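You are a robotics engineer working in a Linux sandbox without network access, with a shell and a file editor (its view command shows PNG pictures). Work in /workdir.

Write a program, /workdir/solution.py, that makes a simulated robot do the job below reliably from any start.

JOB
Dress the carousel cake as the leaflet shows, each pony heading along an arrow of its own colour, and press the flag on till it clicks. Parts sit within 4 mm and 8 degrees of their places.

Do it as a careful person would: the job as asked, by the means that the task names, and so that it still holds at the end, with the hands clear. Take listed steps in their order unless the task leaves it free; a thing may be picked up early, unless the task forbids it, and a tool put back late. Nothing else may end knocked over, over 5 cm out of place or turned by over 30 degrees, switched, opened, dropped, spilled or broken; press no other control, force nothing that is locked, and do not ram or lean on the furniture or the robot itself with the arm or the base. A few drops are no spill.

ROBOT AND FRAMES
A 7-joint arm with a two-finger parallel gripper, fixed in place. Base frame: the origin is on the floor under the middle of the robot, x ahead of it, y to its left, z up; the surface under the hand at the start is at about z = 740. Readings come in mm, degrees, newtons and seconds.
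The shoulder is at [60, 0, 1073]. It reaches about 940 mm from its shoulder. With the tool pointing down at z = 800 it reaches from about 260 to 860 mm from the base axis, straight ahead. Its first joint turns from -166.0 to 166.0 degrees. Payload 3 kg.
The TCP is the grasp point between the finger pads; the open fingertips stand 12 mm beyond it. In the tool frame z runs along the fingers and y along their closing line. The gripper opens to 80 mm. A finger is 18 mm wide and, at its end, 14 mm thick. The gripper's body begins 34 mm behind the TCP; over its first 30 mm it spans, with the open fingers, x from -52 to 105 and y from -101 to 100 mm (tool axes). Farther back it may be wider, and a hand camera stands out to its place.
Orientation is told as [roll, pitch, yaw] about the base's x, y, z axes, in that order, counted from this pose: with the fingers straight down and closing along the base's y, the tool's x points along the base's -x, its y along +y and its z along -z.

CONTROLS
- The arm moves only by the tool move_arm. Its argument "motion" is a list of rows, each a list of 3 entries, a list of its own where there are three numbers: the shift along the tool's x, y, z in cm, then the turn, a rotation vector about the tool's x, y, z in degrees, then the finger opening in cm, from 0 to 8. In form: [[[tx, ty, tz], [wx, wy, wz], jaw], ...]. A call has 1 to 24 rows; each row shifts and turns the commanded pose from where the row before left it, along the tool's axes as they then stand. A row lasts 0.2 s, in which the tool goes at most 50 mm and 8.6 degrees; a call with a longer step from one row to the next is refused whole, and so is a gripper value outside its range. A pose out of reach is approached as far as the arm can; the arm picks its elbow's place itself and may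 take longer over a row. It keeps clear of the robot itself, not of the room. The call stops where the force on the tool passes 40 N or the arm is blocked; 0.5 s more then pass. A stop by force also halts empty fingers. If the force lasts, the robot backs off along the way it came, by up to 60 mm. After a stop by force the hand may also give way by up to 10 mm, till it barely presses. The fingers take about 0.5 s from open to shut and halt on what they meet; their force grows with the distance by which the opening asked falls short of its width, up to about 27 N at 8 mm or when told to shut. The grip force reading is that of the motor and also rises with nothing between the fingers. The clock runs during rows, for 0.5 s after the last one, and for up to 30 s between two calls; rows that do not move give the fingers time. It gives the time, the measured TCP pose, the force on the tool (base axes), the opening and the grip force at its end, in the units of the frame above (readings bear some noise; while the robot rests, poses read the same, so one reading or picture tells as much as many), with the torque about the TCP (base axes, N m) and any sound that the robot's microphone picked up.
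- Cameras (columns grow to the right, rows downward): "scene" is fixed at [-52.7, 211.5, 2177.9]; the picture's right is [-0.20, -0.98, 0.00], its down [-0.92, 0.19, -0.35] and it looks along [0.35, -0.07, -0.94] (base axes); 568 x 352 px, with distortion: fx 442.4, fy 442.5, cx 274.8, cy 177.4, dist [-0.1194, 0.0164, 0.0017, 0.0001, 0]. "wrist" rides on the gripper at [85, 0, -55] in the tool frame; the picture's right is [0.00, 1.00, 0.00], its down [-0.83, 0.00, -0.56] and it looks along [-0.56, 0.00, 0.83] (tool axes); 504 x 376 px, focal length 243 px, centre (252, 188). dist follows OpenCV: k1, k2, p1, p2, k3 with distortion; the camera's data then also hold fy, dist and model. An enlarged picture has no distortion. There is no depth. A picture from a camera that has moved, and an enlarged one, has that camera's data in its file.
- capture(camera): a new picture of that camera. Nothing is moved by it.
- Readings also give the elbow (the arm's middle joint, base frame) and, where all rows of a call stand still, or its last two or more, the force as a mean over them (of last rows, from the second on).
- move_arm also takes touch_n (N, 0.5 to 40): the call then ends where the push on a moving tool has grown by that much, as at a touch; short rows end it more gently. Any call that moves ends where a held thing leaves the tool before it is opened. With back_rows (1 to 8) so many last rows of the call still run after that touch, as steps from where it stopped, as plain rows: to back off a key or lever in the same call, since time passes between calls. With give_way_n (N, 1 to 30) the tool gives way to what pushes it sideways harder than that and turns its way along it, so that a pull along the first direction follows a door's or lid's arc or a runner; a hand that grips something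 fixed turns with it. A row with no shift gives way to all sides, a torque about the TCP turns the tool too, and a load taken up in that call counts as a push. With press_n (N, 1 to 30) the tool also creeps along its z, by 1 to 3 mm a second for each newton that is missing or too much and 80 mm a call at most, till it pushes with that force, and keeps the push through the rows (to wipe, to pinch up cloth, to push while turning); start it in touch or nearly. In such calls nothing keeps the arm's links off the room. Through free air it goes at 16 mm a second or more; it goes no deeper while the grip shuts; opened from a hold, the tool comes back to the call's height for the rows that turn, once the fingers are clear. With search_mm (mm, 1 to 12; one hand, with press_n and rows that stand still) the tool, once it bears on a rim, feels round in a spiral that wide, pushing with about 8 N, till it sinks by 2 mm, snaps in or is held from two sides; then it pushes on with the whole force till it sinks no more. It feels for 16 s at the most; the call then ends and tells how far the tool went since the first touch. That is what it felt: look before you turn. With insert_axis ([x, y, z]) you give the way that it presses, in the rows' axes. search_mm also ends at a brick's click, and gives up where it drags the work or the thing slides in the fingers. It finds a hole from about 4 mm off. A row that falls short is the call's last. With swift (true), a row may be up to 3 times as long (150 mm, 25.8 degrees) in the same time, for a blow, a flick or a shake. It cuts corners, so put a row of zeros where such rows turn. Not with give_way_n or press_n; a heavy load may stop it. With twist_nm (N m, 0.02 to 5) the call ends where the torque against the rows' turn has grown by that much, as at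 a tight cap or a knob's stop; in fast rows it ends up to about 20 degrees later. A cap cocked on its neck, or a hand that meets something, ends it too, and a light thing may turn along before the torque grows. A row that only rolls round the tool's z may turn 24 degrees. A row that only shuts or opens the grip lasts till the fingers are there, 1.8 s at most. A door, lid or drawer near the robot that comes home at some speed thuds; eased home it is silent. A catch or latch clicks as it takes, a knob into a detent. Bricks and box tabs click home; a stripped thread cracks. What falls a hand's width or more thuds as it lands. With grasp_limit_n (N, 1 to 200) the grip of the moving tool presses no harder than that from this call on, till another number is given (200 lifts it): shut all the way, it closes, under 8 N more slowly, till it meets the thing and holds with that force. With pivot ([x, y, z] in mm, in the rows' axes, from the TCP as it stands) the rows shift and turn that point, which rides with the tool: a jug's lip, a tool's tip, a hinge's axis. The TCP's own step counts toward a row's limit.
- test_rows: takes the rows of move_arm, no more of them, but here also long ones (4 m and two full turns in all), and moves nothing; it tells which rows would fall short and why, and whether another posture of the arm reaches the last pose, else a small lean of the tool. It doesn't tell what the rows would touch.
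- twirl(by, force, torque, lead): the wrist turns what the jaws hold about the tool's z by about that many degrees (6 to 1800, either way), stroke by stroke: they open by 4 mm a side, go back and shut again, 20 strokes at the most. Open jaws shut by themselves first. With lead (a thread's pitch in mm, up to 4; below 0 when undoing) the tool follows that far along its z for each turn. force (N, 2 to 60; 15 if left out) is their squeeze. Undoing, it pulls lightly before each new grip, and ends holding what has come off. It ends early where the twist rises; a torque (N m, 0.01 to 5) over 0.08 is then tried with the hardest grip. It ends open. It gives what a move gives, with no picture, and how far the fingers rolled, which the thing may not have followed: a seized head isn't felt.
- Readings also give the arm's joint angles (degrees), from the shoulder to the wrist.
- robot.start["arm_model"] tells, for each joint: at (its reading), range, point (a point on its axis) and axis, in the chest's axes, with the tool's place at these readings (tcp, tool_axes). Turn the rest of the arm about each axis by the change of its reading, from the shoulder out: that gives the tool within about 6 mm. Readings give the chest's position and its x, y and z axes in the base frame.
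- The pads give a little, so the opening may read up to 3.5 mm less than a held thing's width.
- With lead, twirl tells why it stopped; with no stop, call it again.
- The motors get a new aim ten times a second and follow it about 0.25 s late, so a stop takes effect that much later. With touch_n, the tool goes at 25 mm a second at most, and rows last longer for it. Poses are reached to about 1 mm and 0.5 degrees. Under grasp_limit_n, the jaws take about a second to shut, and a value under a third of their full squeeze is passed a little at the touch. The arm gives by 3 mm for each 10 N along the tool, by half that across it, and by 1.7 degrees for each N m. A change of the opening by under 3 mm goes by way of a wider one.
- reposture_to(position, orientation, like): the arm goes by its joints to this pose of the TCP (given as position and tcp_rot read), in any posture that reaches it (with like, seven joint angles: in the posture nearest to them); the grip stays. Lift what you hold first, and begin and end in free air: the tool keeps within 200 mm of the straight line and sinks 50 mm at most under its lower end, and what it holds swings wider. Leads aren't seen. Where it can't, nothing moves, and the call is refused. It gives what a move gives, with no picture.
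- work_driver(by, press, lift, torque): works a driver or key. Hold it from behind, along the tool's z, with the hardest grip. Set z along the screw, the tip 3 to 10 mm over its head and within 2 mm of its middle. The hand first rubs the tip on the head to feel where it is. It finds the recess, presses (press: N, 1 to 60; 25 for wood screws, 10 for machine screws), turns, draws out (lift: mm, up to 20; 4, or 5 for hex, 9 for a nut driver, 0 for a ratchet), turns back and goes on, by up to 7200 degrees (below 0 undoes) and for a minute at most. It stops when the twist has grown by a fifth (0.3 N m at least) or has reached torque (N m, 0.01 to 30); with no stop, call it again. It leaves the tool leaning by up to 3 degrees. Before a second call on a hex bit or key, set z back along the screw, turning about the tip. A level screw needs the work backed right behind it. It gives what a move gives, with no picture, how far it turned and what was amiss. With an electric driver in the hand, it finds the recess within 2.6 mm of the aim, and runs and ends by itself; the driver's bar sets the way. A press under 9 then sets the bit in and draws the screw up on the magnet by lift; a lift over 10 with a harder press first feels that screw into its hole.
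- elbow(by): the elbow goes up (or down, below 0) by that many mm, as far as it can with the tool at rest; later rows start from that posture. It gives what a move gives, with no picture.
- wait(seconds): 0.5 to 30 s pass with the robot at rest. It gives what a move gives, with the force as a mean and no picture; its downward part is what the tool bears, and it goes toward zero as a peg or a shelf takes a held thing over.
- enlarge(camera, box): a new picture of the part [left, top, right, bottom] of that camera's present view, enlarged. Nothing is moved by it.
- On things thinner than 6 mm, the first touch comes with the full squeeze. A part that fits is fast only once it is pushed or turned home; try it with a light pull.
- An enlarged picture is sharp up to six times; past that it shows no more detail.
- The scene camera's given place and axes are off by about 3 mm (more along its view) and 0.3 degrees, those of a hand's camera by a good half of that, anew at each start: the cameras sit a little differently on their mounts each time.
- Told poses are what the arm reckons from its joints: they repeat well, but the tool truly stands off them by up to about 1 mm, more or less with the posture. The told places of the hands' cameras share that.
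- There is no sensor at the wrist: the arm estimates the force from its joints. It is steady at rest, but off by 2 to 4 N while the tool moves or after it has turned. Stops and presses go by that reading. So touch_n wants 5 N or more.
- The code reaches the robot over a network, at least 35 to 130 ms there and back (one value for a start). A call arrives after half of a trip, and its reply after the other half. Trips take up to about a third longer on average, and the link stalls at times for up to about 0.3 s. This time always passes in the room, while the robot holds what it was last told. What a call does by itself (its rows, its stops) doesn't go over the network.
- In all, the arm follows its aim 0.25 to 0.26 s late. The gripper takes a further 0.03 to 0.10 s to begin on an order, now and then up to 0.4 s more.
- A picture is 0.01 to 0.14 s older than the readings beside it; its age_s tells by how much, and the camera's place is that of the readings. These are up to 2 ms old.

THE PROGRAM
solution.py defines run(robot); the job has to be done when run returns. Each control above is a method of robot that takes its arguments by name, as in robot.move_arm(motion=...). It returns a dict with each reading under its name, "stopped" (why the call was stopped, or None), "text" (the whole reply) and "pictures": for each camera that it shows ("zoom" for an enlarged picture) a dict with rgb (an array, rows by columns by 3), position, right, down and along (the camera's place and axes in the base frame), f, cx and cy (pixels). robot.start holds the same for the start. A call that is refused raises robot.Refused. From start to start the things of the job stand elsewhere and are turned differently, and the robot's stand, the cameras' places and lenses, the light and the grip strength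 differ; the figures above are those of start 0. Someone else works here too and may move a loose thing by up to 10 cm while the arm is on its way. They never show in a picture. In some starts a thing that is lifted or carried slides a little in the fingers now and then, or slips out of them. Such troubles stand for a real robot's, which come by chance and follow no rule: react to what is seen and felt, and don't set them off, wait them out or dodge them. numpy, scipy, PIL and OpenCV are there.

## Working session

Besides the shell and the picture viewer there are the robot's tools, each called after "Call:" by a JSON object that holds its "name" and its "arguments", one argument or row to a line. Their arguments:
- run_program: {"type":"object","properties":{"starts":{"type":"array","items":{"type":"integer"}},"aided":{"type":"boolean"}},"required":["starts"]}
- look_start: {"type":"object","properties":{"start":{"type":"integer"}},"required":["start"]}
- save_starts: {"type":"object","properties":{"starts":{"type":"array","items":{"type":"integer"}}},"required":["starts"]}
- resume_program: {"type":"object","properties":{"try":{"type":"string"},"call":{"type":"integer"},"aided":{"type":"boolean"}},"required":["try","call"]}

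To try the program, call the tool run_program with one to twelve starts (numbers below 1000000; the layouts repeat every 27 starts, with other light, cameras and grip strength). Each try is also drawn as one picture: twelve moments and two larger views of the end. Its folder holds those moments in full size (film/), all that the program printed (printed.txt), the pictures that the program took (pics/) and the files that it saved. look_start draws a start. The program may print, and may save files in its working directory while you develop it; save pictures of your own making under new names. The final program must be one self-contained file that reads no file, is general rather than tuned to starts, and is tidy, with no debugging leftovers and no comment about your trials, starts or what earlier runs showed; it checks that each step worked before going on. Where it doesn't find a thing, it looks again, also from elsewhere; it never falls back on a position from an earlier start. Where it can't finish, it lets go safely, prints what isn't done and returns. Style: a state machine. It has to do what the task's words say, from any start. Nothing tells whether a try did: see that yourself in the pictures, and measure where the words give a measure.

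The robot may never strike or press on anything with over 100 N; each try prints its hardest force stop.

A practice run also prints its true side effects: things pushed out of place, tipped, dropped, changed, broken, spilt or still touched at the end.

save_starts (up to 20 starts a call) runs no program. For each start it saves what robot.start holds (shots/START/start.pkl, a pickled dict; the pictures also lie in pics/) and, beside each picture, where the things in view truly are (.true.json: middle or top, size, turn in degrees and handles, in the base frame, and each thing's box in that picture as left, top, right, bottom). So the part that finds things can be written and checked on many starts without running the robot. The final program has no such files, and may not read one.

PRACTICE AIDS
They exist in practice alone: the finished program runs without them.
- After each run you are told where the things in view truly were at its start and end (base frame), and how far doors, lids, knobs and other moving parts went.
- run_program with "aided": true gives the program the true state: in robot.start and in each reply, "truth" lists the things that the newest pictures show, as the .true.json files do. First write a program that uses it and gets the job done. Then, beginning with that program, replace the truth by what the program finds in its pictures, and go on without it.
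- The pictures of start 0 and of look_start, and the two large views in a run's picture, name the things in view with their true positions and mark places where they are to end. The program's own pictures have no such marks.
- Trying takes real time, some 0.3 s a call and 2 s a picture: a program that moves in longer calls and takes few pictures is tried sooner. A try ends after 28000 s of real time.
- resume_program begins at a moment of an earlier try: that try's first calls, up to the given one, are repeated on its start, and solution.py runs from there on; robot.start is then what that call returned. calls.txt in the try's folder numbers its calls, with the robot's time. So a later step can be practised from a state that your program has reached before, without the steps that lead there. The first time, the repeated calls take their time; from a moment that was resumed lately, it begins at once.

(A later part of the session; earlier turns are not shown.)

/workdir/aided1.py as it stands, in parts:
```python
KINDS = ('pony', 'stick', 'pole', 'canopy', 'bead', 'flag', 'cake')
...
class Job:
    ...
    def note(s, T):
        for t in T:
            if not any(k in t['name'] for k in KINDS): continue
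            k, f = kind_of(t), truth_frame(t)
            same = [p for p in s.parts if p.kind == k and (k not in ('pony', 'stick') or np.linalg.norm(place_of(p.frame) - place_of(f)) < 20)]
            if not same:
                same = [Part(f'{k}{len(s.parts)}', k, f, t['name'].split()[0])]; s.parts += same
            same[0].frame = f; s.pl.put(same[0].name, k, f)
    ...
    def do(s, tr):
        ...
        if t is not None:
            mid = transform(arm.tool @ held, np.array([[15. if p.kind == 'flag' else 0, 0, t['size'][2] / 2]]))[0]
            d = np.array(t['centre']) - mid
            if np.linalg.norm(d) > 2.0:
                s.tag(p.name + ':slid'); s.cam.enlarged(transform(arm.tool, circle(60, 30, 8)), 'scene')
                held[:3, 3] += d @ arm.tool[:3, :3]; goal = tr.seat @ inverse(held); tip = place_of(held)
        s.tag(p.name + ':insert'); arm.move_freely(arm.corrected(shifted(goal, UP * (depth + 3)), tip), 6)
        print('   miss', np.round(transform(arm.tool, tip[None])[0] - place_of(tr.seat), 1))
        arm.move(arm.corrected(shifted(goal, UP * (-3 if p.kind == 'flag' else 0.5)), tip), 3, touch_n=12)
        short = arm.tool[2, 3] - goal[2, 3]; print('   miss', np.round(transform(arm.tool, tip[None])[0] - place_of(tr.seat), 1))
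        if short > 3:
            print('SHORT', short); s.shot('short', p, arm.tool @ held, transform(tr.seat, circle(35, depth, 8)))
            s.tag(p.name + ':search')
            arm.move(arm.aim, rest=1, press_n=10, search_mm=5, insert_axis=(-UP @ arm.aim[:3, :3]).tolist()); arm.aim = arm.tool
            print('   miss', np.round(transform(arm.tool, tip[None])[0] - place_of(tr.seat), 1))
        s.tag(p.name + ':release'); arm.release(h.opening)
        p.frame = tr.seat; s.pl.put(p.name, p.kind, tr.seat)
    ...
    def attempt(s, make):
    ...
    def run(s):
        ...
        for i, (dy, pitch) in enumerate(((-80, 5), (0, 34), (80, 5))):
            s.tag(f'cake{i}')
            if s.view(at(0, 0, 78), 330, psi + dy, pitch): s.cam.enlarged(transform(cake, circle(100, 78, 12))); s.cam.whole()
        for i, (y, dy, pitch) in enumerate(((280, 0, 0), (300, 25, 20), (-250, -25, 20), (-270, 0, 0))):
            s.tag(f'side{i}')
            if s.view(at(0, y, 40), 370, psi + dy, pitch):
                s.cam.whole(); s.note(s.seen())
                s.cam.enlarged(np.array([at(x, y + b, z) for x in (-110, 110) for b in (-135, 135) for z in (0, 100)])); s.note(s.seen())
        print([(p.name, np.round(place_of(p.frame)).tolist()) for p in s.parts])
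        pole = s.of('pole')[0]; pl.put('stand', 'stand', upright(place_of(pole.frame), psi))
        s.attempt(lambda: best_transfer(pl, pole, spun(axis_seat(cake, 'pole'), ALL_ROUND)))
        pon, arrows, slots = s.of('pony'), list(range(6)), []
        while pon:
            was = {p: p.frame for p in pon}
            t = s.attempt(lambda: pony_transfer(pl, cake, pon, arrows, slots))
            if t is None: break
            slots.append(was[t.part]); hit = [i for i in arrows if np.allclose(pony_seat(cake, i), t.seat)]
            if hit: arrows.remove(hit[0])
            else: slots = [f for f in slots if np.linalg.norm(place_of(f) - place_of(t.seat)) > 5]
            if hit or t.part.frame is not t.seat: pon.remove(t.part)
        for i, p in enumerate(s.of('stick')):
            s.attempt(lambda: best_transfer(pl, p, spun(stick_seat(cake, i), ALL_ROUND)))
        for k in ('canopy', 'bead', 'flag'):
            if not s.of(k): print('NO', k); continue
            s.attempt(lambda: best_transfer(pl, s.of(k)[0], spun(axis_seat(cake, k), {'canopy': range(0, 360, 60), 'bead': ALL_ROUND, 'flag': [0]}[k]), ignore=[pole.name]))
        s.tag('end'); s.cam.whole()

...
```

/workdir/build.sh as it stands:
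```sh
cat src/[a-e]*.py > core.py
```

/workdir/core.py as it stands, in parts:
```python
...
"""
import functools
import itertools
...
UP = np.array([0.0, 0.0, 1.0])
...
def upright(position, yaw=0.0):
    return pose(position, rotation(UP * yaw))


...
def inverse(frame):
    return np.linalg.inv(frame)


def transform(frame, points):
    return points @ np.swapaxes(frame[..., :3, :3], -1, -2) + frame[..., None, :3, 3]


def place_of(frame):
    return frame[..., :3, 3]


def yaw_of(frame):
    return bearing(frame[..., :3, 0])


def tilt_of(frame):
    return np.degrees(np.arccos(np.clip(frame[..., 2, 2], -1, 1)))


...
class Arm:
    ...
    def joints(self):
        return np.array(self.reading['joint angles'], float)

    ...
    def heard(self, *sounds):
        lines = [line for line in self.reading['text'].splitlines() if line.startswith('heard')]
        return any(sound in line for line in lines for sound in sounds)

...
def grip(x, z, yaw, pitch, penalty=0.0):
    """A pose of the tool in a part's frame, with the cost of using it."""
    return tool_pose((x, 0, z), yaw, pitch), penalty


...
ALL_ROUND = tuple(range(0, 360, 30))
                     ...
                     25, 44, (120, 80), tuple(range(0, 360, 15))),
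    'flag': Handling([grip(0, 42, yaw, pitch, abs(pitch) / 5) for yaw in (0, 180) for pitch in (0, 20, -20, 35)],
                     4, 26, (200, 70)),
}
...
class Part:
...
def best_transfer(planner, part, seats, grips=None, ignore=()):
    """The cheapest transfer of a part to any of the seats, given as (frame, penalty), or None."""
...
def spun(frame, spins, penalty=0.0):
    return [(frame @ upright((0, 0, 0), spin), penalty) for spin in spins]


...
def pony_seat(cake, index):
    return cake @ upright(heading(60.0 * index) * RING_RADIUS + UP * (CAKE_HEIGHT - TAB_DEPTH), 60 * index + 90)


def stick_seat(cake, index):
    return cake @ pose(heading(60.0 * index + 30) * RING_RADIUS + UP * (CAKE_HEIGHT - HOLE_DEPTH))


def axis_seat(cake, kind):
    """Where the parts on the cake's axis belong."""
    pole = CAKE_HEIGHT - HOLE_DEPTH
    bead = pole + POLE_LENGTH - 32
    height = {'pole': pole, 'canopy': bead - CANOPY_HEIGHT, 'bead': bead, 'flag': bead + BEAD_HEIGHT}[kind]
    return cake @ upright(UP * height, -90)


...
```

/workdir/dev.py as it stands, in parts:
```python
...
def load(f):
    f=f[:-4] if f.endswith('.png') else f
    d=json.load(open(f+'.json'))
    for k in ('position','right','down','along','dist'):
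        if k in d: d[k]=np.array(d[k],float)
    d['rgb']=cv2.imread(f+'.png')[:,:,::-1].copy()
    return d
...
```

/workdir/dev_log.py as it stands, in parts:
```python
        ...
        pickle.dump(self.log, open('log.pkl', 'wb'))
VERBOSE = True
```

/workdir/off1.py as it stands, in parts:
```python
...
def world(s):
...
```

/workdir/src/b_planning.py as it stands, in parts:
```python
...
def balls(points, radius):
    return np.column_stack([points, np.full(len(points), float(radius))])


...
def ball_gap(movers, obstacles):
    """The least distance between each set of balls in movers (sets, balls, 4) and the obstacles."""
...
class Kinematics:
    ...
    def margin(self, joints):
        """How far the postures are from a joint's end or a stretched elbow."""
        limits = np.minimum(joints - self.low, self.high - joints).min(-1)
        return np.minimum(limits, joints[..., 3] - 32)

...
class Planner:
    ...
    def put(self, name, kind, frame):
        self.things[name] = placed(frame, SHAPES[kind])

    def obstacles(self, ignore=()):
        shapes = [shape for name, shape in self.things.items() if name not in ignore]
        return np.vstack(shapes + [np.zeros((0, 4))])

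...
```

```bash
cd /workdir; head -150 runs/012_start2/printed.txt | cut -c1-220
```

```text
  [1] move start t1.4 [259.5, 464.1, 1150.0] [0.0, -0.1, 0.1] F[-0.7, 0.6, -5.1] op80.0 
  [2] repo lookout t3.0 [294.0, 470.9, 1179.9] [-8.8, 14.9, 25.9] F[-0.8, 0.9, -3.0] op80.0 
  [3] repo lookout t4.5 [319.1, 458.1, 1207.3] [0.3, 34.1, 55.3] F[-1.4, -0.1, -2.5] op80.0 
  [4] pic lookout
  [5] repo cake0 t6.5 [315.9, 436.2, 1272.5] [6.1, 21.1, 19.8] F[-0.6, 0.6, -2.1] op80.0 
  [6] repo cake0 t8.2 [309.9, 451.3, 1240.3] [4.8, 15.3, -24.6] F[-0.7, 1.1, -1.1] op80.0 
  [7] repo cake0 t9.9 [402.3, 405.1, 1056.8] [-0.1, 5.2, -80.0] F[-0.6, 3.4, -0.1] op80.0 
  [8] pic cake0
  [9] pic cake0
  [10] repo cake1 t11.7 [389.1, 397.1, 1175.9] [3.4, 17.7, -48.4] F[-0.5, 1.4, -1.1] op80.0 
  [11] repo cake1 t13.3 [422.5, 359.2, 1164.5] [4.6, 26.3, -21.7] F[-1.3, 1.8, -1.5] op80.0 
  [12] repo cake1 t14.8 [454.1, 326.2, 1067.9] [0.0, 34.0, 0.0] F[-1.5, 0.4, -1.3] op80.0 
  [13] pic cake1
  [14] pic cake1
  [15] repo cake2 t16.7 [428.9, 283.2, 1064.2] [8.0, 16.0, 39.4] F[-0.5, 0.8, -2.4] op80.0 
  [16] repo cake2 t18.3 [399.6, 245.1, 1056.6] [0.0, 5.0, 80.1] F[-0.5, 2.0, -2.2] op80.0 
  [17] pic cake2
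  [18] pic cake2
  [19] repo side0 t20.6 [386.8, 428.8, 1067.5] [-2.0, 1.6, 40.3] F[-0.5, -1.2, -1.6] op80.0 
  [20] repo side0 t22.7 [291.5, 606.3, 1043.7] [-0.1, 0.1, -0.1] F[-0.4, -0.2, -2.6] op80.0 
  [21] pic side0
  [22] pic side0
  [23] repo side1 t24.5 [348.3, 621.5, 1058.5] [-3.1, 9.7, 10.5] F[-1.9, -0.4, -2.9] op80.0 
  [24] repo side1 t25.9 [387.7, 613.8, 1070.6] [0.1, 19.9, 25.2] F[-2.3, 0.0, -2.7] op80.0 
  [25] pic side1
  [26] pic side1
  [27] repo side2 t27.8 [483.6, 434.5, 1117.3] [0.4, 20.1, 8.6] F[0.6, 2.3, -2.3] op80.0 
  [28] repo side2 t30.2 [478.2, 242.3, 1120.3] [0.4, 20.1, -8.3] F[-0.7, 0.5, -2.1] op80.0 
  [29] repo side2 t31.8 [388.7, 88.6, 1070.4] [0.0, 19.9, -25.0] F[0.2, 0.9, -1.8] op80.0 
  [30] pic side2
  [31] pic side2
  [32] repo side3 t33.4 [361.3, 57.9, 1067.0] [0.1, 14.8, 0.2] F[0.4, 1.6, -1.6] op80.0 
  [33] pic side3
  [34] pic side3
[('cake0', [415.0, 325.0, 752.0]), ('pony1', [330.0, 710.0, 752.0]), ('pony2', [410.0, 623.0, 752.0]), ('pony3', [490.0, 710.0, 752.0]), ('pony4', [490.0, 623.0, 752.0]), ('pony5', [410.0, 710.0, 752.0]), ('pony6', [330.
== pole13 centre cost 0.4 [502. 143. 752.] -> [415. 325. 804.] grip [  0.   0. 198.] 0
  [35] move pole13:go t35.7 [360.7, 56.8, 1066.8] [0.0, 14.9, 0.0] F[-0.1, 0.9, -1.9] op29.9 
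  [36] repo pole13:go t38.2 [433.8, 94.3, 1066.3] [7.0, 2.8, 75.3] F[-1.6, -0.6, -1.1] op29.9 
  [37] repo pole13:go t40.6 [502.3, 142.9, 1060.2] [0.1, 0.1, 150.2] F[-1.3, -1.5, -4.4] op29.9 
  [38] move pole13:go t41.6 [502.0, 142.4, 995.4] [0.1, 0.1, 150.1] F[-1.3, 0.6, -4.0] op29.9 
  [39] pic pole13:pre
   truth [502.0, 143.0, 863.0] yaw -90.0 tilt 0 [752.0, 974.0] off(tool axes) [0. 0. 0.] 
  [40] move pole13:grasp t42.4 [502.5, 143.1, 962.1] [0.1, 0.1, 150.1] F[-2.2, 2.4, -3.7] op29.9 
  [41] move pole13:grasp t43.4 [502.2, 143.6, 949.0] [0.1, 0.1, 150.1] F[-0.7, -0.8, -1.1] op29.9 
   miss [ 0.2  0.6 -1. ]
  [42] move pole13:grasp t44.6 [502.2, 143.6, 949.1] [0.1, 0.1, 150.1] F[-0.8, -0.2, -0.8] op7.2 
  [43] pic pole13:shut
   truth [502.0, 143.0, 863.0] yaw -90.0 tilt 0 [752.0, 974.0] off(tool axes) [0.2 0.5 0. ] 
  [44] move pole13:lift t45.8 [501.3, 143.5, 979.7] [0.1, 0.1, 150.1] F[-0.5, -0.5, -3.3] op7.2 
  [45] move pole13:lift t47.0 [501.7, 142.9, 1060.0] [0.1, 0.1, 150.1] F[-1.1, -1.3, -4.9] op7.2 
  [46] pic pole13:lifted
   truth [501.0, 143.0, 974.0] yaw -90.0 tilt 0 [863.0, 1085.0] off(tool axes) [-0.6  0.1 -0.1] 
  [47] repo pole13:carry t48.7 [414.7, 325.6, 1076.9] [-0.2, 0.1, -179.9] F[-1.6, -0.4, -5.1] op7.2 
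  [48] pic pole13:hover
   truth [415.0, 326.0, 991.0] yaw -60.0 tilt 0 [880.0, 1102.0] off(tool axes) [ 0.4 -0.1 -0.2] 
  [49] move pole13:down t49.5 [414.8, 323.5, 1041.0] [-0.2, 0.1, -180.0] F[-0.1, -0.7, -2.0] op7.2 
   miss [-0.1 -0.8 39.9]
  [50] pic pole13:above
   truth [415.0, 324.0, 955.0] yaw -60.0 tilt 0 [844.0, 1066.0] off(tool axes) [ 0.3 -0.2 -0.1] 
  [51] move pole13:insert t50.6 [415.4, 324.4, 1030.4] [-0.2, 0.1, -180.0] F[-2.8, -1.6, -2.1] op7.2 
   miss [ 0.5  0.1 29.3]
  [52] move pole13:insert t53.1 [413.8, 324.9, 1000.9] [-0.1, 0.2, -180.0] F[1.2, 0.6, 0.2] op7.2 
   miss [-0.7  0.2 -0.2]
  [53] move pole13:release t54.3 [413.9, 324.9, 1000.9] [-0.1, 0.2, -180.0] F[1.5, 0.6, 0.4] op30.2 
  [54] move pole13:release t55.5 [414.2, 324.4, 1046.7] [-0.2, 0.2, -180.0] F[0.1, 0.3, -1.7] op30.2 
  [55] pic pole13:placed
   truth [415.0, 325.0, 915.0] yaw -60.0 tilt 0 [804.0, 1026.0] off(tool axes) [0. 0. 0.] 
  [56] move pole13:away t56.3 [414.7, 324.3, 1077.0] [-0.2, 0.2, -180.0] F[1.2, 0.1, -2.0] op30.2 
== pony6 yellow cost 15.3 [330. 623. 752.] -> [380. 264. 816.] grip [-17.   0.  43.] 27
  [57] move pony6:go t58.6 [414.7, 324.3, 1076.7] [-0.1, 0.2, -180.0] F[0.7, 0.1, -2.2] op22.3 
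  [58] repo pony6:go t60.4 [430.1, 452.1, 1071.9] [8.8, 1.5, 151.0] F[1.2, -0.9, -1.6] op22.3 
  [59] repo pony6:go t62.0 [401.2, 565.7, 1027.0] [11.9, 13.5, 122.3] F[1.4, 1.5, 0.4] op22.3 
  [60] repo pony6:go t63.7 [330.0, 640.6, 956.1] [-0.1, 27.0, 90.0] F[1.8, 1.4, 0.3] op22.3 
  [61] move pony6:go t64.9 [330.1, 639.6, 840.9] [-0.1, 27.0, 90.0] F[0.6, 1.3, -0.3] op22.3 
  [62] pic pony6:pre
   truth [330.0, 623.0, 782.0] yaw -90.0 tilt 0 [752.0, 812.0] off(tool axes) [0. 0. 0.] 
  [63] move pony6:grasp t65.7 [330.0, 640.5, 806.9] [-0.1, 27.0, 90.0] F[1.2, 0.3, -0.5] op22.3 
  [64] move pony6:grasp t66.7 [329.6, 640.5, 793.5] [-0.1, 27.0, 90.0] F[2.2, 1.2, 1.2] op22.3 
   miss [-0.4  0.5 -1.5]
  [65] move pony6:grasp t67.8 [329.6, 640.2, 794.7] [-0.1, 27.0, 90.0] F[1.3, 1.6, 1.0] op7.2 
  [66] pic pony6:shut
   truth [330.0, 623.0, 782.0] yaw -90.0 tilt 0 [752.0, 812.0] off(tool axes) [ 0.  -0.4  0. ] 
  [67] move pony6:lift t69.1 [329.5, 640.2, 823.3] [-0.1, 27.0, 90.0] F[-0.2, 0.6, -2.2] op7.2 
  [68] move pony6:lift t70.5 [329.3, 639.9, 954.9] [0.0, 27.0, 90.0] F[1.0, 2.2, -2.1] op7.2 
  [69] pic pony6:lifted
   truth [330.0, 622.0, 942.0] yaw -90.0 tilt 0 [912.0, 973.0] off(tool axes) [ 0.5 -0.7  0.5] 
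  [70] repo pony6:carry t72.8 [391.7, 550.6, 1067.7] [-0.2, 22.6, 108.0] F[1.5, 1.0, -1.0] op7.2 
  [71] repo pony6:carry t74.5 [401.7, 414.9, 1130.3] [-1.5, 23.1, 127.8] F[1.3, 2.8, -1.7] op7.2 
  [72] repo pony6:carry t76.1 [365.0, 272.9, 1119.9] [-0.1, 27.1, 149.8] F[1.1, 2.2, -2.2] op7.2 
  [73] repo pony6:carry t77.1 [365.4, 273.6, 1049.8] [-0.1, 27.1, 149.7] F[0.7, 1.6, -0.7] op7.2 
  [74] pic pony6:hover
   truth [380.0, 265.0, 1037.0] yaw -30.0 tilt 0 [1007.0, 1067.0] off(tool axes) [-0.3  0.1 -0. ] 
  [75] move pony6:down t78.8 [364.8, 272.8, 885.5] [-0.1, 27.1, 149.7] F[0.8, -0.4, 1.6] op7.2 
   miss [-0.2 -0.2 26.8]
  [76] pic pony6:above
   truth [380.0, 264.0, 873.0] yaw -30.0 tilt 0 [843.0, 903.0] off(tool axes) [ 0.4 -0.   0. ] 
  [77] move pony6:insert t79.8 [365.6, 272.9, 876.1] [-0.1, 27.1, 149.8] F[2.2, 0.5, 0.8] op7.2 
   miss [ 0.6 -0.1 17.4]
  [78] move pony6:insert t81.6 [365.3, 272.7, 859.1] [0.0, 27.1, 149.8] F[-0.6, 0.0, 0.2] op7.2 
   miss [ 0.2 -0.4  0.4]
  [79] move pony6:release t82.7 [365.3, 272.7, 859.1] [0.0, 27.1, 149.8] F[-0.4, -0.2, -0.1] op22.3 
  [80] move pony6:release t83.9 [364.5, 272.7, 903.4] [0.0, 27.0, 149.8] F[-1.4, -0.2, -1.8] op22.3 
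  [81] pic pony6:placed
   truth [381.0, 264.0, 846.0] yaw -30.0 tilt 0 [816.0, 876.0] off(tool axes) [ 0.9 -0.2  0.5] 
  [82] move pony6:away t85.3 [364.4, 273.0, 1049.0] [-0.1, 27.0, 149.8] F[-1.8, 0.9, -1.6] op22.3 
== pony1 pink cost 18.3 [330. 710. 752.] -> [380. 386. 816.] grip [18.  0. 47.] 22
  [83] move pony1:go t87.1 [364.8, 273.4, 1048.7] [-0.1, 27.0, 149.8] F[-0.9, 0.9, -2.6] op22.3 
  [84] repo pony1:go t88.1 [364.8, 272.8, 1119.5] [-0.2, 26.9, 149.8] F[-2.3, -0.1, -3.0] op22.3 
  [85] repo pony1:go t89.6 [380.6, 428.4, 1058.2] [18.9, 23.1, -159.2] F[-1.5, -0.9, -0.3] op22.3 
  [86] repo pony1:go t91.1 [345.1, 576.2, 973.9] [13.9, 11.1, -118.7] F[-0.2, -1.7, -1.6] op22.3 
  [87] repo pony1:go t92.6 [329.9, 692.0, 958.8] [-0.2, 21.9, -89.9] F[-0.4, 0.6, -2.3] op22.3 
  [88] move pony1:go t93.8 [330.5, 691.9, 843.8] [-0.2, 22.0, -90.0] F[-0.5, 0.4, -3.2] op22.3 
  [89] pic pony1:pre
   truth [330.0, 710.0, 782.0] yaw -90.0 tilt 0 [752.0, 812.0] off(tool axes) [0. 0. 0.] 
  [90] move pony1:grasp t94.6 [330.0, 692.0, 811.9] [-0.2, 22.0, -90.0] F[-0.4, -0.4, -2.3] op22.3 
  [91] move pony1:grasp t95.6 [329.7, 691.9, 798.9] [-0.2, 22.0, -90.0] F[-2.7, 0.6, -1.8] op22.3 
   miss [-0.3 -0.1 -0.1]
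  [92] move pony1:grasp t96.7 [329.7, 691.9, 798.4] [-0.2, 22.0, -90.0] F[-1.6, 0.8, -1.8] op7.5 
  [93] pic pony1:shut
   truth [330.0, 710.0, 782.0] yaw -90.0 tilt 0 [752.0, 812.0] off(tool axes) [-0.   0.4  0. ] 
  [94] move pony1:lift t98.0 [329.3, 691.7, 829.0] [-0.2, 21.9, -90.0] F[0.7, 2.0, -1.2] op7.5 
  [95] move pony1:lift t99.3 [329.6, 691.3, 958.9] [-0.2, 21.9, -90.0] F[-0.5, 1.4, -3.1] op7.5 
  [96] pic pony1:lifted
   truth [330.0, 709.0, 943.0] yaw -90.0 tilt 0 [913.0, 973.0] off(tool axes) [-0.1  0.5 -0.6] 
  [97] repo pony1:carry t101.5 [336.8, 549.5, 970.8] [9.8, 13.1, -110.2] F[-0.2, 0.1, -1.9] op7.5 
  [98] repo pony1:carry t103.2 [364.4, 376.2, 1053.4] [0.2, 21.9, -149.7] F[-1.3, 2.0, -2.0] op7.5 
  [99] pic pony1:hover
   truth [380.0, 385.0, 1037.0] yaw -150.0 tilt 0 [1007.0, 1067.0] off(tool axes) [-0.1  0.2 -0.1] 
  [100] move pony1:down t104.9 [364.2, 377.1, 890.2] [0.1, 21.9, -149.7] F[-0.2, 1.2, -0.2] op7.5 
   miss [-0.2  0.5 27.8]
  [101] pic pony1:above
   truth [380.0, 386.0, 873.0] yaw -150.0 tilt 0 [843.0, 904.0] off(tool axes) [-0.2  0.2  0.7] 
  [102] move pony1:insert t105.9 [364.3, 376.7, 879.1] [0.1, 21.9, -149.6] F[-1.1, 2.0, -0.2] op7.5 
   miss [-0.1  0.1 16.7]
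  [103] move pony1:insert t107.7 [364.0, 376.4, 862.7] [0.1, 21.9, -150.1] F[0.6, -2.4, 0.9] op7.5 
   miss [-0.3 -0.3  0.3]
  [104] move pony1:release t108.8 [364.0, 376.4, 862.8] [0.1, 21.9, -150.1] F[0.6, -2.7, 0.3] op22.6 
  [105] move pony1:release t110.0 [363.9, 376.3, 908.1] [0.1, 21.9, -150.1] F[1.0, -0.6, -3.7] op22.6 
  [106] pic pony1:placed
   truth [381.0, 385.0, 846.0] yaw -150.0 tilt 0 [816.0, 876.0] off(tool axes) [0.5 1.  0.2] 
  [107] move pony1:away t111.4 [363.5, 376.5, 1052.8] [-0.1, 22.0, -150.0] F[1.6, -2.3, -3.0] op22.6 
== pony5 blue cost 23.6 [410. 710. 752.] -> [345. 325. 816.] grip [18.  0. 47.] 22
  [108] move pony5:go t112.9 [363.5, 376.5, 1052.9] [-0.1, 22.1, -150.0] F[1.5, -2.3, -2.6] op22.6 
  [109] repo pony5:go t114.7 [366.3, 563.1, 990.2] [8.4, 14.2, -109.7] F[1.4, -3.0, -1.4] op22.6 
  [110] repo pony5:go t116.4 [410.1, 692.1, 959.1] [-0.1, 21.8, -90.1] F[0.0, -0.9, -1.7] op22.6 
  [111] move pony5:go t117.6 [410.0, 692.0, 843.8] [0.0, 21.9, -90.1] F[2.5, -1.1, -1.9] op22.6 
  [112] pic pony5:pre
   truth [410.0, 710.0, 782.0] yaw -90.0 tilt 0 [752.0, 812.0] off(tool axes) [0. 0. 0.] 
  [113] move pony5:grasp t118.4 [410.6, 692.0, 812.0] [0.0, 21.9, -90.1] F[1.7, -2.2, -2.3] op22.6 
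  [114] move pony5:grasp t119.4 [409.9, 691.7, 798.1] [-0.1, 21.9, -90.1] F[0.0, -1.4, -0.9] op22.6 
```

```bash
cd /workdir; grep -E "OFF|MOVED|DROP|SHORT|==|NO |\['" runs/012_start2/printed.txt | cut -c1-250
```

```text
== pole13 centre cost 0.4 [502. 143. 752.] -> [415. 325. 804.] grip [  0.   0. 198.] 0
== pony6 yellow cost 15.3 [330. 623. 752.] -> [380. 264. 816.] grip [-17.   0.  43.] 27
== pony1 pink cost 18.3 [330. 710. 752.] -> [380. 386. 816.] grip [18.  0. 47.] 22
== pony5 blue cost 23.6 [410. 710. 752.] -> [345. 325. 816.] grip [18.  0. 47.] 22
== pony3 yellow cost 23.8 [490. 710. 752.] -> [330. 623. 752.] grip [-14.   0.  40.] 16
== pony3 yellow cost 15.3 [330. 623. 752.] -> [450. 386. 816.] grip [-17.   0.  43.] 27
== pony2 blue cost 26.4 [410. 623. 752.] -> [330. 623. 752.] grip [-14.   0.  40.] 0
== pony2 blue cost 18.4 [330. 623. 752.] -> [485. 325. 816.] grip [-17.   0.  43.] 27
== pony4 pink cost 26.8 [490. 623. 752.] -> [330. 623. 752.] grip [14.  0. 46.] 0
== pony4 pink cost 15.7 [330. 623. 752.] -> [450. 264. 816.] grip [16.  0. 47.] 27
== stick7 candy cost 0.5 [330. 550. 752.] -> [476. 360. 804.] grip [  0.   0. 123.] 0
== stick8 candy cost 0.5 [410. 550. 752.] -> [415. 395. 804.] grip [  0.   0. 123.] 0
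== stick9 candy cost 0.9 [490. 550. 752.] -> [354. 360. 804.] grip [  0.   0. 123.] 0
== stick10 candy cost 0.8 [330. 495. 752.] -> [354. 290. 804.] grip [  0.   0. 123.] 0
== stick11 candy cost 0.6 [410. 495. 752.] -> [415. 255. 804.] grip [  0.   0. 123.] 0
== stick12 candy cost 0.6 [490. 495. 752.] -> [476. 290. 804.] grip [  0.   0. 123.] 0
== canopy14 striped cost 2.4 [432. -56. 752.] -> [415. 325. 922.] grip [ 0.  0. 72.] 0
== bead15 wooden cost 4.9 [384. 112. 752.] -> [415. 325. 994.] grip [ 0.  0. 17.] 15
   truth [385.0, 112.0, 764.0] yaw -114.0 tilt 3 [753.0, 775.0] off(tool axes) [-0.2 -0.4 -2.1] OFF!
   truth [385.0, 112.0, 884.0] yaw -114.0 tilt 3 [873.0, 895.0] off(tool axes) [-0.4 -0.1 -2.1] OFF!
   truth [415.0, 324.0, 1086.0] yaw -67.0 tilt 3 [1076.0, 1097.0] off(tool axes) [ 0.1  0.  -1.6] OFF!
   truth [415.0, 326.0, 1051.0] yaw -67.0 tilt 3 [1041.0, 1062.0] off(tool axes) [ 0.   0.3 -1.7] OFF!
== flag16 pennant cost 12.0 [287. 184. 752.] -> [ 415.  325. 1014.] grip [ 0.  0. 42.] 0
  [473] move flag16:grasp t526.5 [287.3, 183.7, 810.6] [0.3, -0.1, 94.1] F[-0.6, 0.6, 0.2] op26.4 ['out of reach, approached as far as the arm can: row 1 (row 1: joint 4 at its end (1 is at the shoulder); short']
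  [474] move flag16:grasp t527.2 [287.0, 183.4, 808.8] [0.2, 0.0, 94.1] F[0.6, -1.0, -0.7] op26.4 ['out of reach, approached as far as the arm can: row 1 (row 1: joint 4 at its end (1 is at the shoulder); short']
  [491] move flag16:insert t548.4 [415.0, 324.7, 1070.7] [-0.1, 0.0, 90.1] F[-1.2, -0.1, 5.8] op2.9 ['heard: snap']
```

View /workdir/runs/012_start2/film.png

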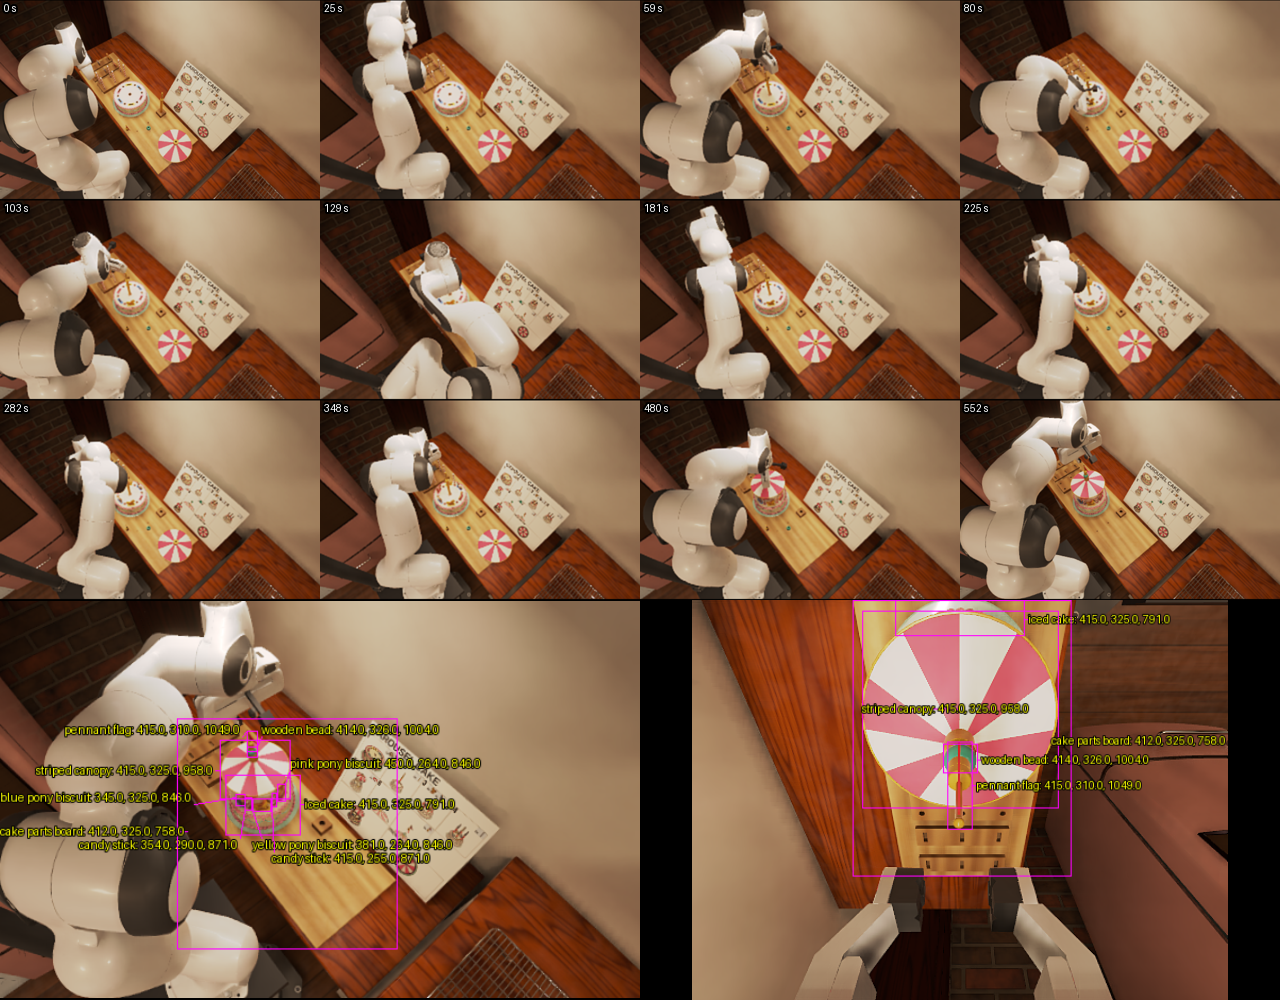

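```bash
cd /workdir; python3 - <<'E'
import pickle,numpy as np
L=pickle.load(open('runs/012_start2/log.pkl','rb'))
print(L[0]['reply']['arm_model']['range'])
for e in L:
    if e['n']>=440 and 'position' in e['reply'] and e['call'] in('move_arm','reposture_to'):
        print(e['n'],e['call'][:4],e['tag'],e['reply']['position'],np.round(e['reply']['joint angles']).astype(int),np.round(e['kw'].get('like',[])).astype(int))
print([k for k in L[491]['reply']])
d=[np.abs(np.array(e['reply']['joint angles'])-e['kw']['like']).max() for e in L if e['call']=='reposture_to']
print(np.round(sorted(d)[::-1][:20],1))
E
```

```text
[[-164.0, 164.0], [-99.0, 99.0], [-164.0, 164.0], [6.0, 174.0], [-164.0, 164.0], [-33.0, 179.0], [-209.0, 119.0]]
440 move bead15:go [414.8, 325.1, 1104.9] [  40  -13    2  128    0   65 -108] []
441 repo bead15:go [383.9, 111.6, 1119.5] [ 19 -30   3 139  -4  85 -20] [ 19 -29   2 138  -4  85 -20]
442 repo bead15:go [384.0, 112.1, 888.7] [ 17  -8   4 157  -7  45 -16] [ 19  -8   2 157  -7  45 -15]
443 move bead15:go [384.4, 112.3, 814.4] [ 17   6   3 156 -11  32 -12] []
445 move bead15:grasp [383.6, 111.3, 780.8] [ 17  13   2 156 -14  26  -9] []
446 move bead15:grasp [384.3, 111.9, 768.7] [ 17  16   2 155 -15  24  -8] []
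447 move bead15:grasp [384.4, 112.0, 768.9] [ 17  15   2 155 -15  24  -8] []
449 move bead15:lift [383.9, 112.0, 799.1] [ 16   9   3 156 -13  29 -11] []
450 move bead15:lift [384.5, 111.7, 889.0] [ 16  -8   4 157  -7  45 -16] []
452 repo bead15:carry [384.0, 111.3, 1120.1] [ 17 -29   4 138  -4  85 -21] [ 17 -29   4 138  -3  85 -21]
453 repo bead15:carry [415.0, 324.0, 1091.3] [ 44  -6   3 121 -10  76 -40] [ 46  -6   0 121 -11  76 -40]
455 move bead15:down [415.3, 325.9, 1056.3] [ 43  -4   3 124 -11  71 -39] []
457 move bead15:insert [414.7, 325.2, 1046.1] [ 43  -4   3 125 -11  70 -39] []
458 move bead15:insert [414.5, 326.5, 1011.4] [ 43  -1   3 128 -11  65 -38] []
459 move bead15:release [414.6, 326.5, 1011.4] [ 43  -1   3 128 -11  65 -38] []
460 move bead15:release [414.5, 326.4, 1056.2] [ 43  -4   4 124 -11  71 -39] []
462 move bead15:away [414.0, 325.4, 1091.3] [ 43  -6   4 121 -10  76 -40] []
463 move flag16:go [414.0, 325.4, 1091.1] [ 43  -6   4 121 -10  76 -40] []
464 repo flag16:go [413.7, 325.9, 1279.7] [ 42  -6   5  93 -10 103 -44] [ 43  -5   4  93 -10 103 -44]
465 repo flag16:go [400.8, 339.8, 1108.8] [ 10  10  42 101 -14 104 -39] [ 10  10  42 101 -14 104 -39]
466 repo flag16:go [358.5, 324.2, 1058.9] [-21  24  78 109 -16 104 -34] [-21  26  79 109 -17 105 -33]
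467 repo flag16:go [331.7, 283.3, 1146.2] [-52  42 115 117 -21 106 -27] [-53  41 115 117 -21 106 -28]
468 repo flag16:go [287.0, 183.7, 1280.2] [-85  57 152 126 -24 106 -22] [-85  57 152 126 -24 106 -22]
469 repo flag16:go [326.1, 186.0, 1131.6] [-87  60 139 145 -36  90 -19] [-88  60 140 146 -35  89 -20]
470 repo flag16:go [287.6, 184.3, 993.8] [-91  64 128 165 -48  73 -17] [-92  62 129 165 -46  72 -18]
471 move flag16:go [287.3, 184.0, 839.4] [-86  18 110 172 -49  22 -23] []
473 move flag16:grasp [287.3, 183.7, 810.6] [-60   4  90 173 -25   8 -38] []
474 move flag16:grasp [287.0, 183.4, 808.8] [-51   2  84 174 -20   7 -42] []
475 move flag16:grasp [287.0, 183.4, 808.8] [-51   2  84 174 -20   7 -42] []
477 move flag16:lift [287.0, 183.3, 839.0] [-92  15 118 173 -42  20 -27] []
478 move flag16:lift [286.5, 182.5, 1011.0] [-104   55  141  165  -34   67  -28] []
480 repo flag16:carry [316.3, 186.7, 1143.2] [-97  55 147 146 -28  86 -27] [-101   53  149  146  -26   85  -29]
481 repo flag16:carry [286.6, 182.5, 1280.0] [-93  54 155 126 -20 104 -28] [-97  52 157 126 -18 103 -30]
482 repo flag16:carry [329.5, 283.7, 1135.4] [-58  38 116 120 -16 101 -32] [-59  37 116 120 -15 101 -33]
483 repo flag16:carry [353.6, 322.0, 1041.4] [-25  19  77 114  -9  97 -39] [-25  20  77 114 -10  97 -38]
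484 repo flag16:carry [399.7, 338.4, 1099.1] [  8   4  40 108  -5  94 -42] [  9   4  39 108  -5  94 -43]
485 repo flag16:carry [415.1, 324.8, 1279.8] [ 41 -13   1 102   0  91 -48] [ 42 -13   0 102   0  91 -48]
486 repo flag16:carry [415.7, 324.9, 1126.1] [ 40 -14   2 125   0  68 -48] [ 42 -14   0 125   0  68 -48]
488 move flag16:down [414.0, 324.7, 1097.2] [ 40 -13   2 129   0  64 -48] []
490 move flag16:insert [416.0, 324.7, 1085.8] [ 40 -12   2 130   0  62 -48] []
491 move flag16:insert [415.0, 324.7, 1070.7] [ 40 -11   2 131   0  60 -48] []
492 move flag16:release [415.0, 324.6, 1070.8] [ 40 -11   2 131   0  60 -48] []
493 move flag16:release [414.3, 324.2, 1112.6] [ 40 -13   2 127   0  66 -48] []
495 move flag16:away [415.5, 325.2, 1125.6] [ 40 -13   2 125   0  68 -48] []
['stopped', 't', 'position', 'tcp_rot', 'wrist_force', 'ft_torque', 'opening', 'finger_force', 'joint angles', 'elbow', "joints allow a turn about the tool's z of", 'chest position', 'chest axes', 'heard', 'truth']
[6.7 6.1 4.8 4.8 4.6 4.5 4.5 4.1 4.  3.8 3.7 3.6 3.4 3.3 3.3 3.  3.  2.9
 2.8 2.7]
```

```bash
cd /workdir; python3 - <<'E'
s=open('src/b_planning.py').read()
s=s.replace("""        return np.minimum(limits, joints[..., 3] - 32)""","""        return np.minimum.reduce([limits, joints[..., 3] - 32, 171 - joints[..., 3], 80 - np.abs(joints[..., 2])])""")
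s=s.replace('''"""How far the postures are from a joint's end or a stretched elbow."""''','''"""How far the postures are from a joint's end, or from a stretched, folded or sidelong elbow."""''')
s=s.replace("""    def obstacles(self, ignore=()):""","""    def imagining(self, things):
        \"\"\"A planner for the same room with other things in it.\"\"\"
        other = copy.copy(self)
        other.things = things
        return other

    def obstacles(self, ignore=()):""")
open('src/b_planning.py','w').write(s)
s=open('src/a_geometry.py').read()
s=s.replace("import functools","import copy\nimport functools")
open('src/a_geometry.py','w').write(s)
s=open('src/c_arm.py').read()
s=s.replace("""        lines = [line for line in self.reading['text'].splitlines() if line.startswith('heard')]
        return any(sound in line for line in lines for sound in sounds)""","""        return any(sound in str(self.reading.get('heard')) for sound in sounds)""")
open('src/c_arm.py','w').write(s)
s=open('src/e1_transfers.py').read()
s=s.replace("""[grip(0, 42, yaw, pitch, abs(pitch) / 5) for yaw in (0, 180) for pitch in (0, 20, -20, 35)],
                     4, 26, (200, 70)),""","""[grip(0, 40, yaw + skew, pitch, abs(pitch) / 6 + abs(skew) / 10) for yaw in (0, 180)
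                      for skew in (0, 20, -20) for pitch in (0, 15, -15, 30, -30)], 4, 24, (120, 70)),""")
s+='''

def finishing_transfer(planner, cake, part):
    """The transfer of the pole, canopy, bead or flag to the cake's axis, turned as the leaflet shows if it can be."""
    seat = axis_seat(cake, part.kind)
    if part.kind == 'flag':
        seats = spun(seat, [0]) + spun(seat, [60, 120, 180, 240, 300], 15.0)
    else:
        seats = spun(seat, range(0, 360, 60 if part.kind == 'canopy' else 30))
    return best_transfer(planner, part, seats, ignore=['pole'] if part.kind == 'canopy' else [])


def parking_transfer(planner, cake, part, stays):
    """A move to open board for a small part that the built carousel would put out of reach, or None.

    stays names the things that will still be where they are when the part's turn comes.
    """
    later = planner.imagining({name: planner.things[name] for name in stays if name in planner.things})
    for kind in ('pole', 'canopy'):
        later.put(kind, kind, axis_seat(cake, kind))
    for index in range(6):
        later.put(f'pony {index}', 'pony', pony_seat(cake, index))
        later.put(f'stick {index}', 'stick', stick_seat(cake, index))

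    def cost_later(frame):
        transfer = finishing_transfer(later, cake, Part(part.name, part.kind, frame))
        return np.inf if transfer is None else transfer.cost

    limit = cost_later(part.frame)
    if limit < 13:
        return None
    spots = transform(planner.board, np.array([(x, y, 0.0) for x in range(-110, 91, 25) for y in range(-410, -209, 25)]))
    room = ball_gap(balls(spots + UP * 10, 0)[:, None], planner.obstacles([part.name]))
    open_spots = (room > 42) & (np.linalg.norm(spots - place_of(cake), axis=1) > 235)
    comfort = np.minimum(room, 70) - 0.2 * np.abs(np.linalg.norm(spots[:, :2], axis=1) - 520)
    chosen = spots[open_spots][np.argsort(-comfort[open_spots])[:3]]
    seats = [(upright(spot, yaw), 0.0) for spot in chosen for yaw in range(0, 360, 45)]
    if part.kind == 'flag':
        seats = [(seat, cost_later(seat) / 2) for seat, _ in seats]
    transfer = best_transfer(planner, part, seats) if seats else None
    return transfer if transfer and transfer.cost < limit + 4 else None
'''
open('src/e1_transfers.py','w').write(s)
s=open('aided1.py').read()
s=s.replace("if not any(k in t['name'] for k in KINDS): continue","if not any(k in t['name'] for k in KINDS) or 'board' in t['name']: continue")
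s=s.replace("same = [Part(f'{k}{len(s.parts)}', k,","same = [Part(f'{k}{len(s.parts)}' if k in ('pony', 'stick') else k, k,")
s=s.replace("""        s.attempt(lambda: best_transfer(pl, pole, spun(axis_seat(cake, 'pole'), ALL_ROUND)))
""","""        def park():
            for p in s.of('bead') + s.of('flag'):
                mk = lambda: parking_transfer(pl, cake, p, ['leaflet', 'cake', 'stand', 'flag'])
                if mk(): print('PARK'); s.attempt(mk)
        park()
        s.attempt(lambda: finishing_transfer(pl, cake, pole))
        park()
""")
s=s.replace("""s.attempt(lambda: best_transfer(pl, s.of(k)[0], spun(axis_seat(cake, k), {'canopy': range(0, 360, 60), 'bead': ALL_ROUND, 'flag': [0]}[k]), ignore=[pole.name]))""","s.attempt(lambda: finishing_transfer(pl, cake, s.of(k)[0]))")
s=s.replace("(-3 if p.kind == 'flag' else 0.5)","(-3 if p.kind == 'flag' and tr.seat[2, 3] > 900 else 0.5)")
s=s.replace("print([(p.name, np.round(place_of(p.frame)).tolist()) for p in s.parts])","print('FLAG', [(np.round(place_of(p.frame)).tolist(), round(yaw_of(p.frame))) for p in s.of('flag')], len(s.parts))")
open('aided1.py','w').write(s)
E
sed -i 's/^VERBOSE = True/VERBOSE = False/' dev_log.py
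bash build.sh; cat core.py dev_log.py aided1.py > solution.py
cat > off7.py <<'E'
from off1 import *
import sys
for s in map(int,sys.argv[1:]):
    pl,cake,P,psi=world(s)
    parts=[Part(k,''.join(c for c in k if c.isalpha()),f,n.split()[0]) for k,(f,n) in P.items()]
    of=lambda k:[p for p in parts if p.kind==k]
    pl.put('stand','stand',of('pole')[0].frame)
    if s==2: parts.append(Part('flag','flag',upright((287,184,752),-86)))
    for rnd in range(2):
      for p in of('bead')+of('flag'):
        t0=time.time()
        t=parking_transfer(pl,cake,p,['leaflet','cake','stand','flag'])
        print(s,rnd,p.kind,t and (round(t.cost,1),np.round(place_of(inverse(cake)@t.seat)),round(180-tilt_of(t.grip)),np.round(t.pick.joints[0])),'%.1fs'%(time.time()-t0))
        if t: p.frame=t.seat; pl.put(p.name,p.kind,t.seat)
      pl.put(of('pole')[0].name,'pole',axis_seat(cake,'pole'))
E
export OMP_NUM_THREADS=1 OPENBLAS_NUM_THREADS=1; python3 off7.py 1 2 19 20
```

```text
1 0 bead (np.float64(4.5), array([-113., -410.,    0.]), 0, array([  16.,   44.,    0.,  104.,    0.,   32., -153.])) 1.1s
1 1 bead None 1.1s
2 0 bead None 1.3s
2 0 flag (np.float64(15.1), array([  37., -235.,    0.]), 30, array([ 44.,  10.,   0., 156., -22.,  42., -10.])) 13.7s
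2 1 bead None 1.0s
2 1 flag None 0.8s
19 0 bead None 0.4s
19 1 bead (np.float64(11.1), array([ -88., -235.,    0.]), 0, array([ 22.,  56.,  29.,  88., -34.,  46.,   9.])) 0.6s
20 0 bead (np.float64(11.0), array([ -88., -235.,    0.]), 0, array([  16.,   33.,    0.,  126.,    0.,   21., -145.])) 0.8s
20 1 bead None 1.0s
```

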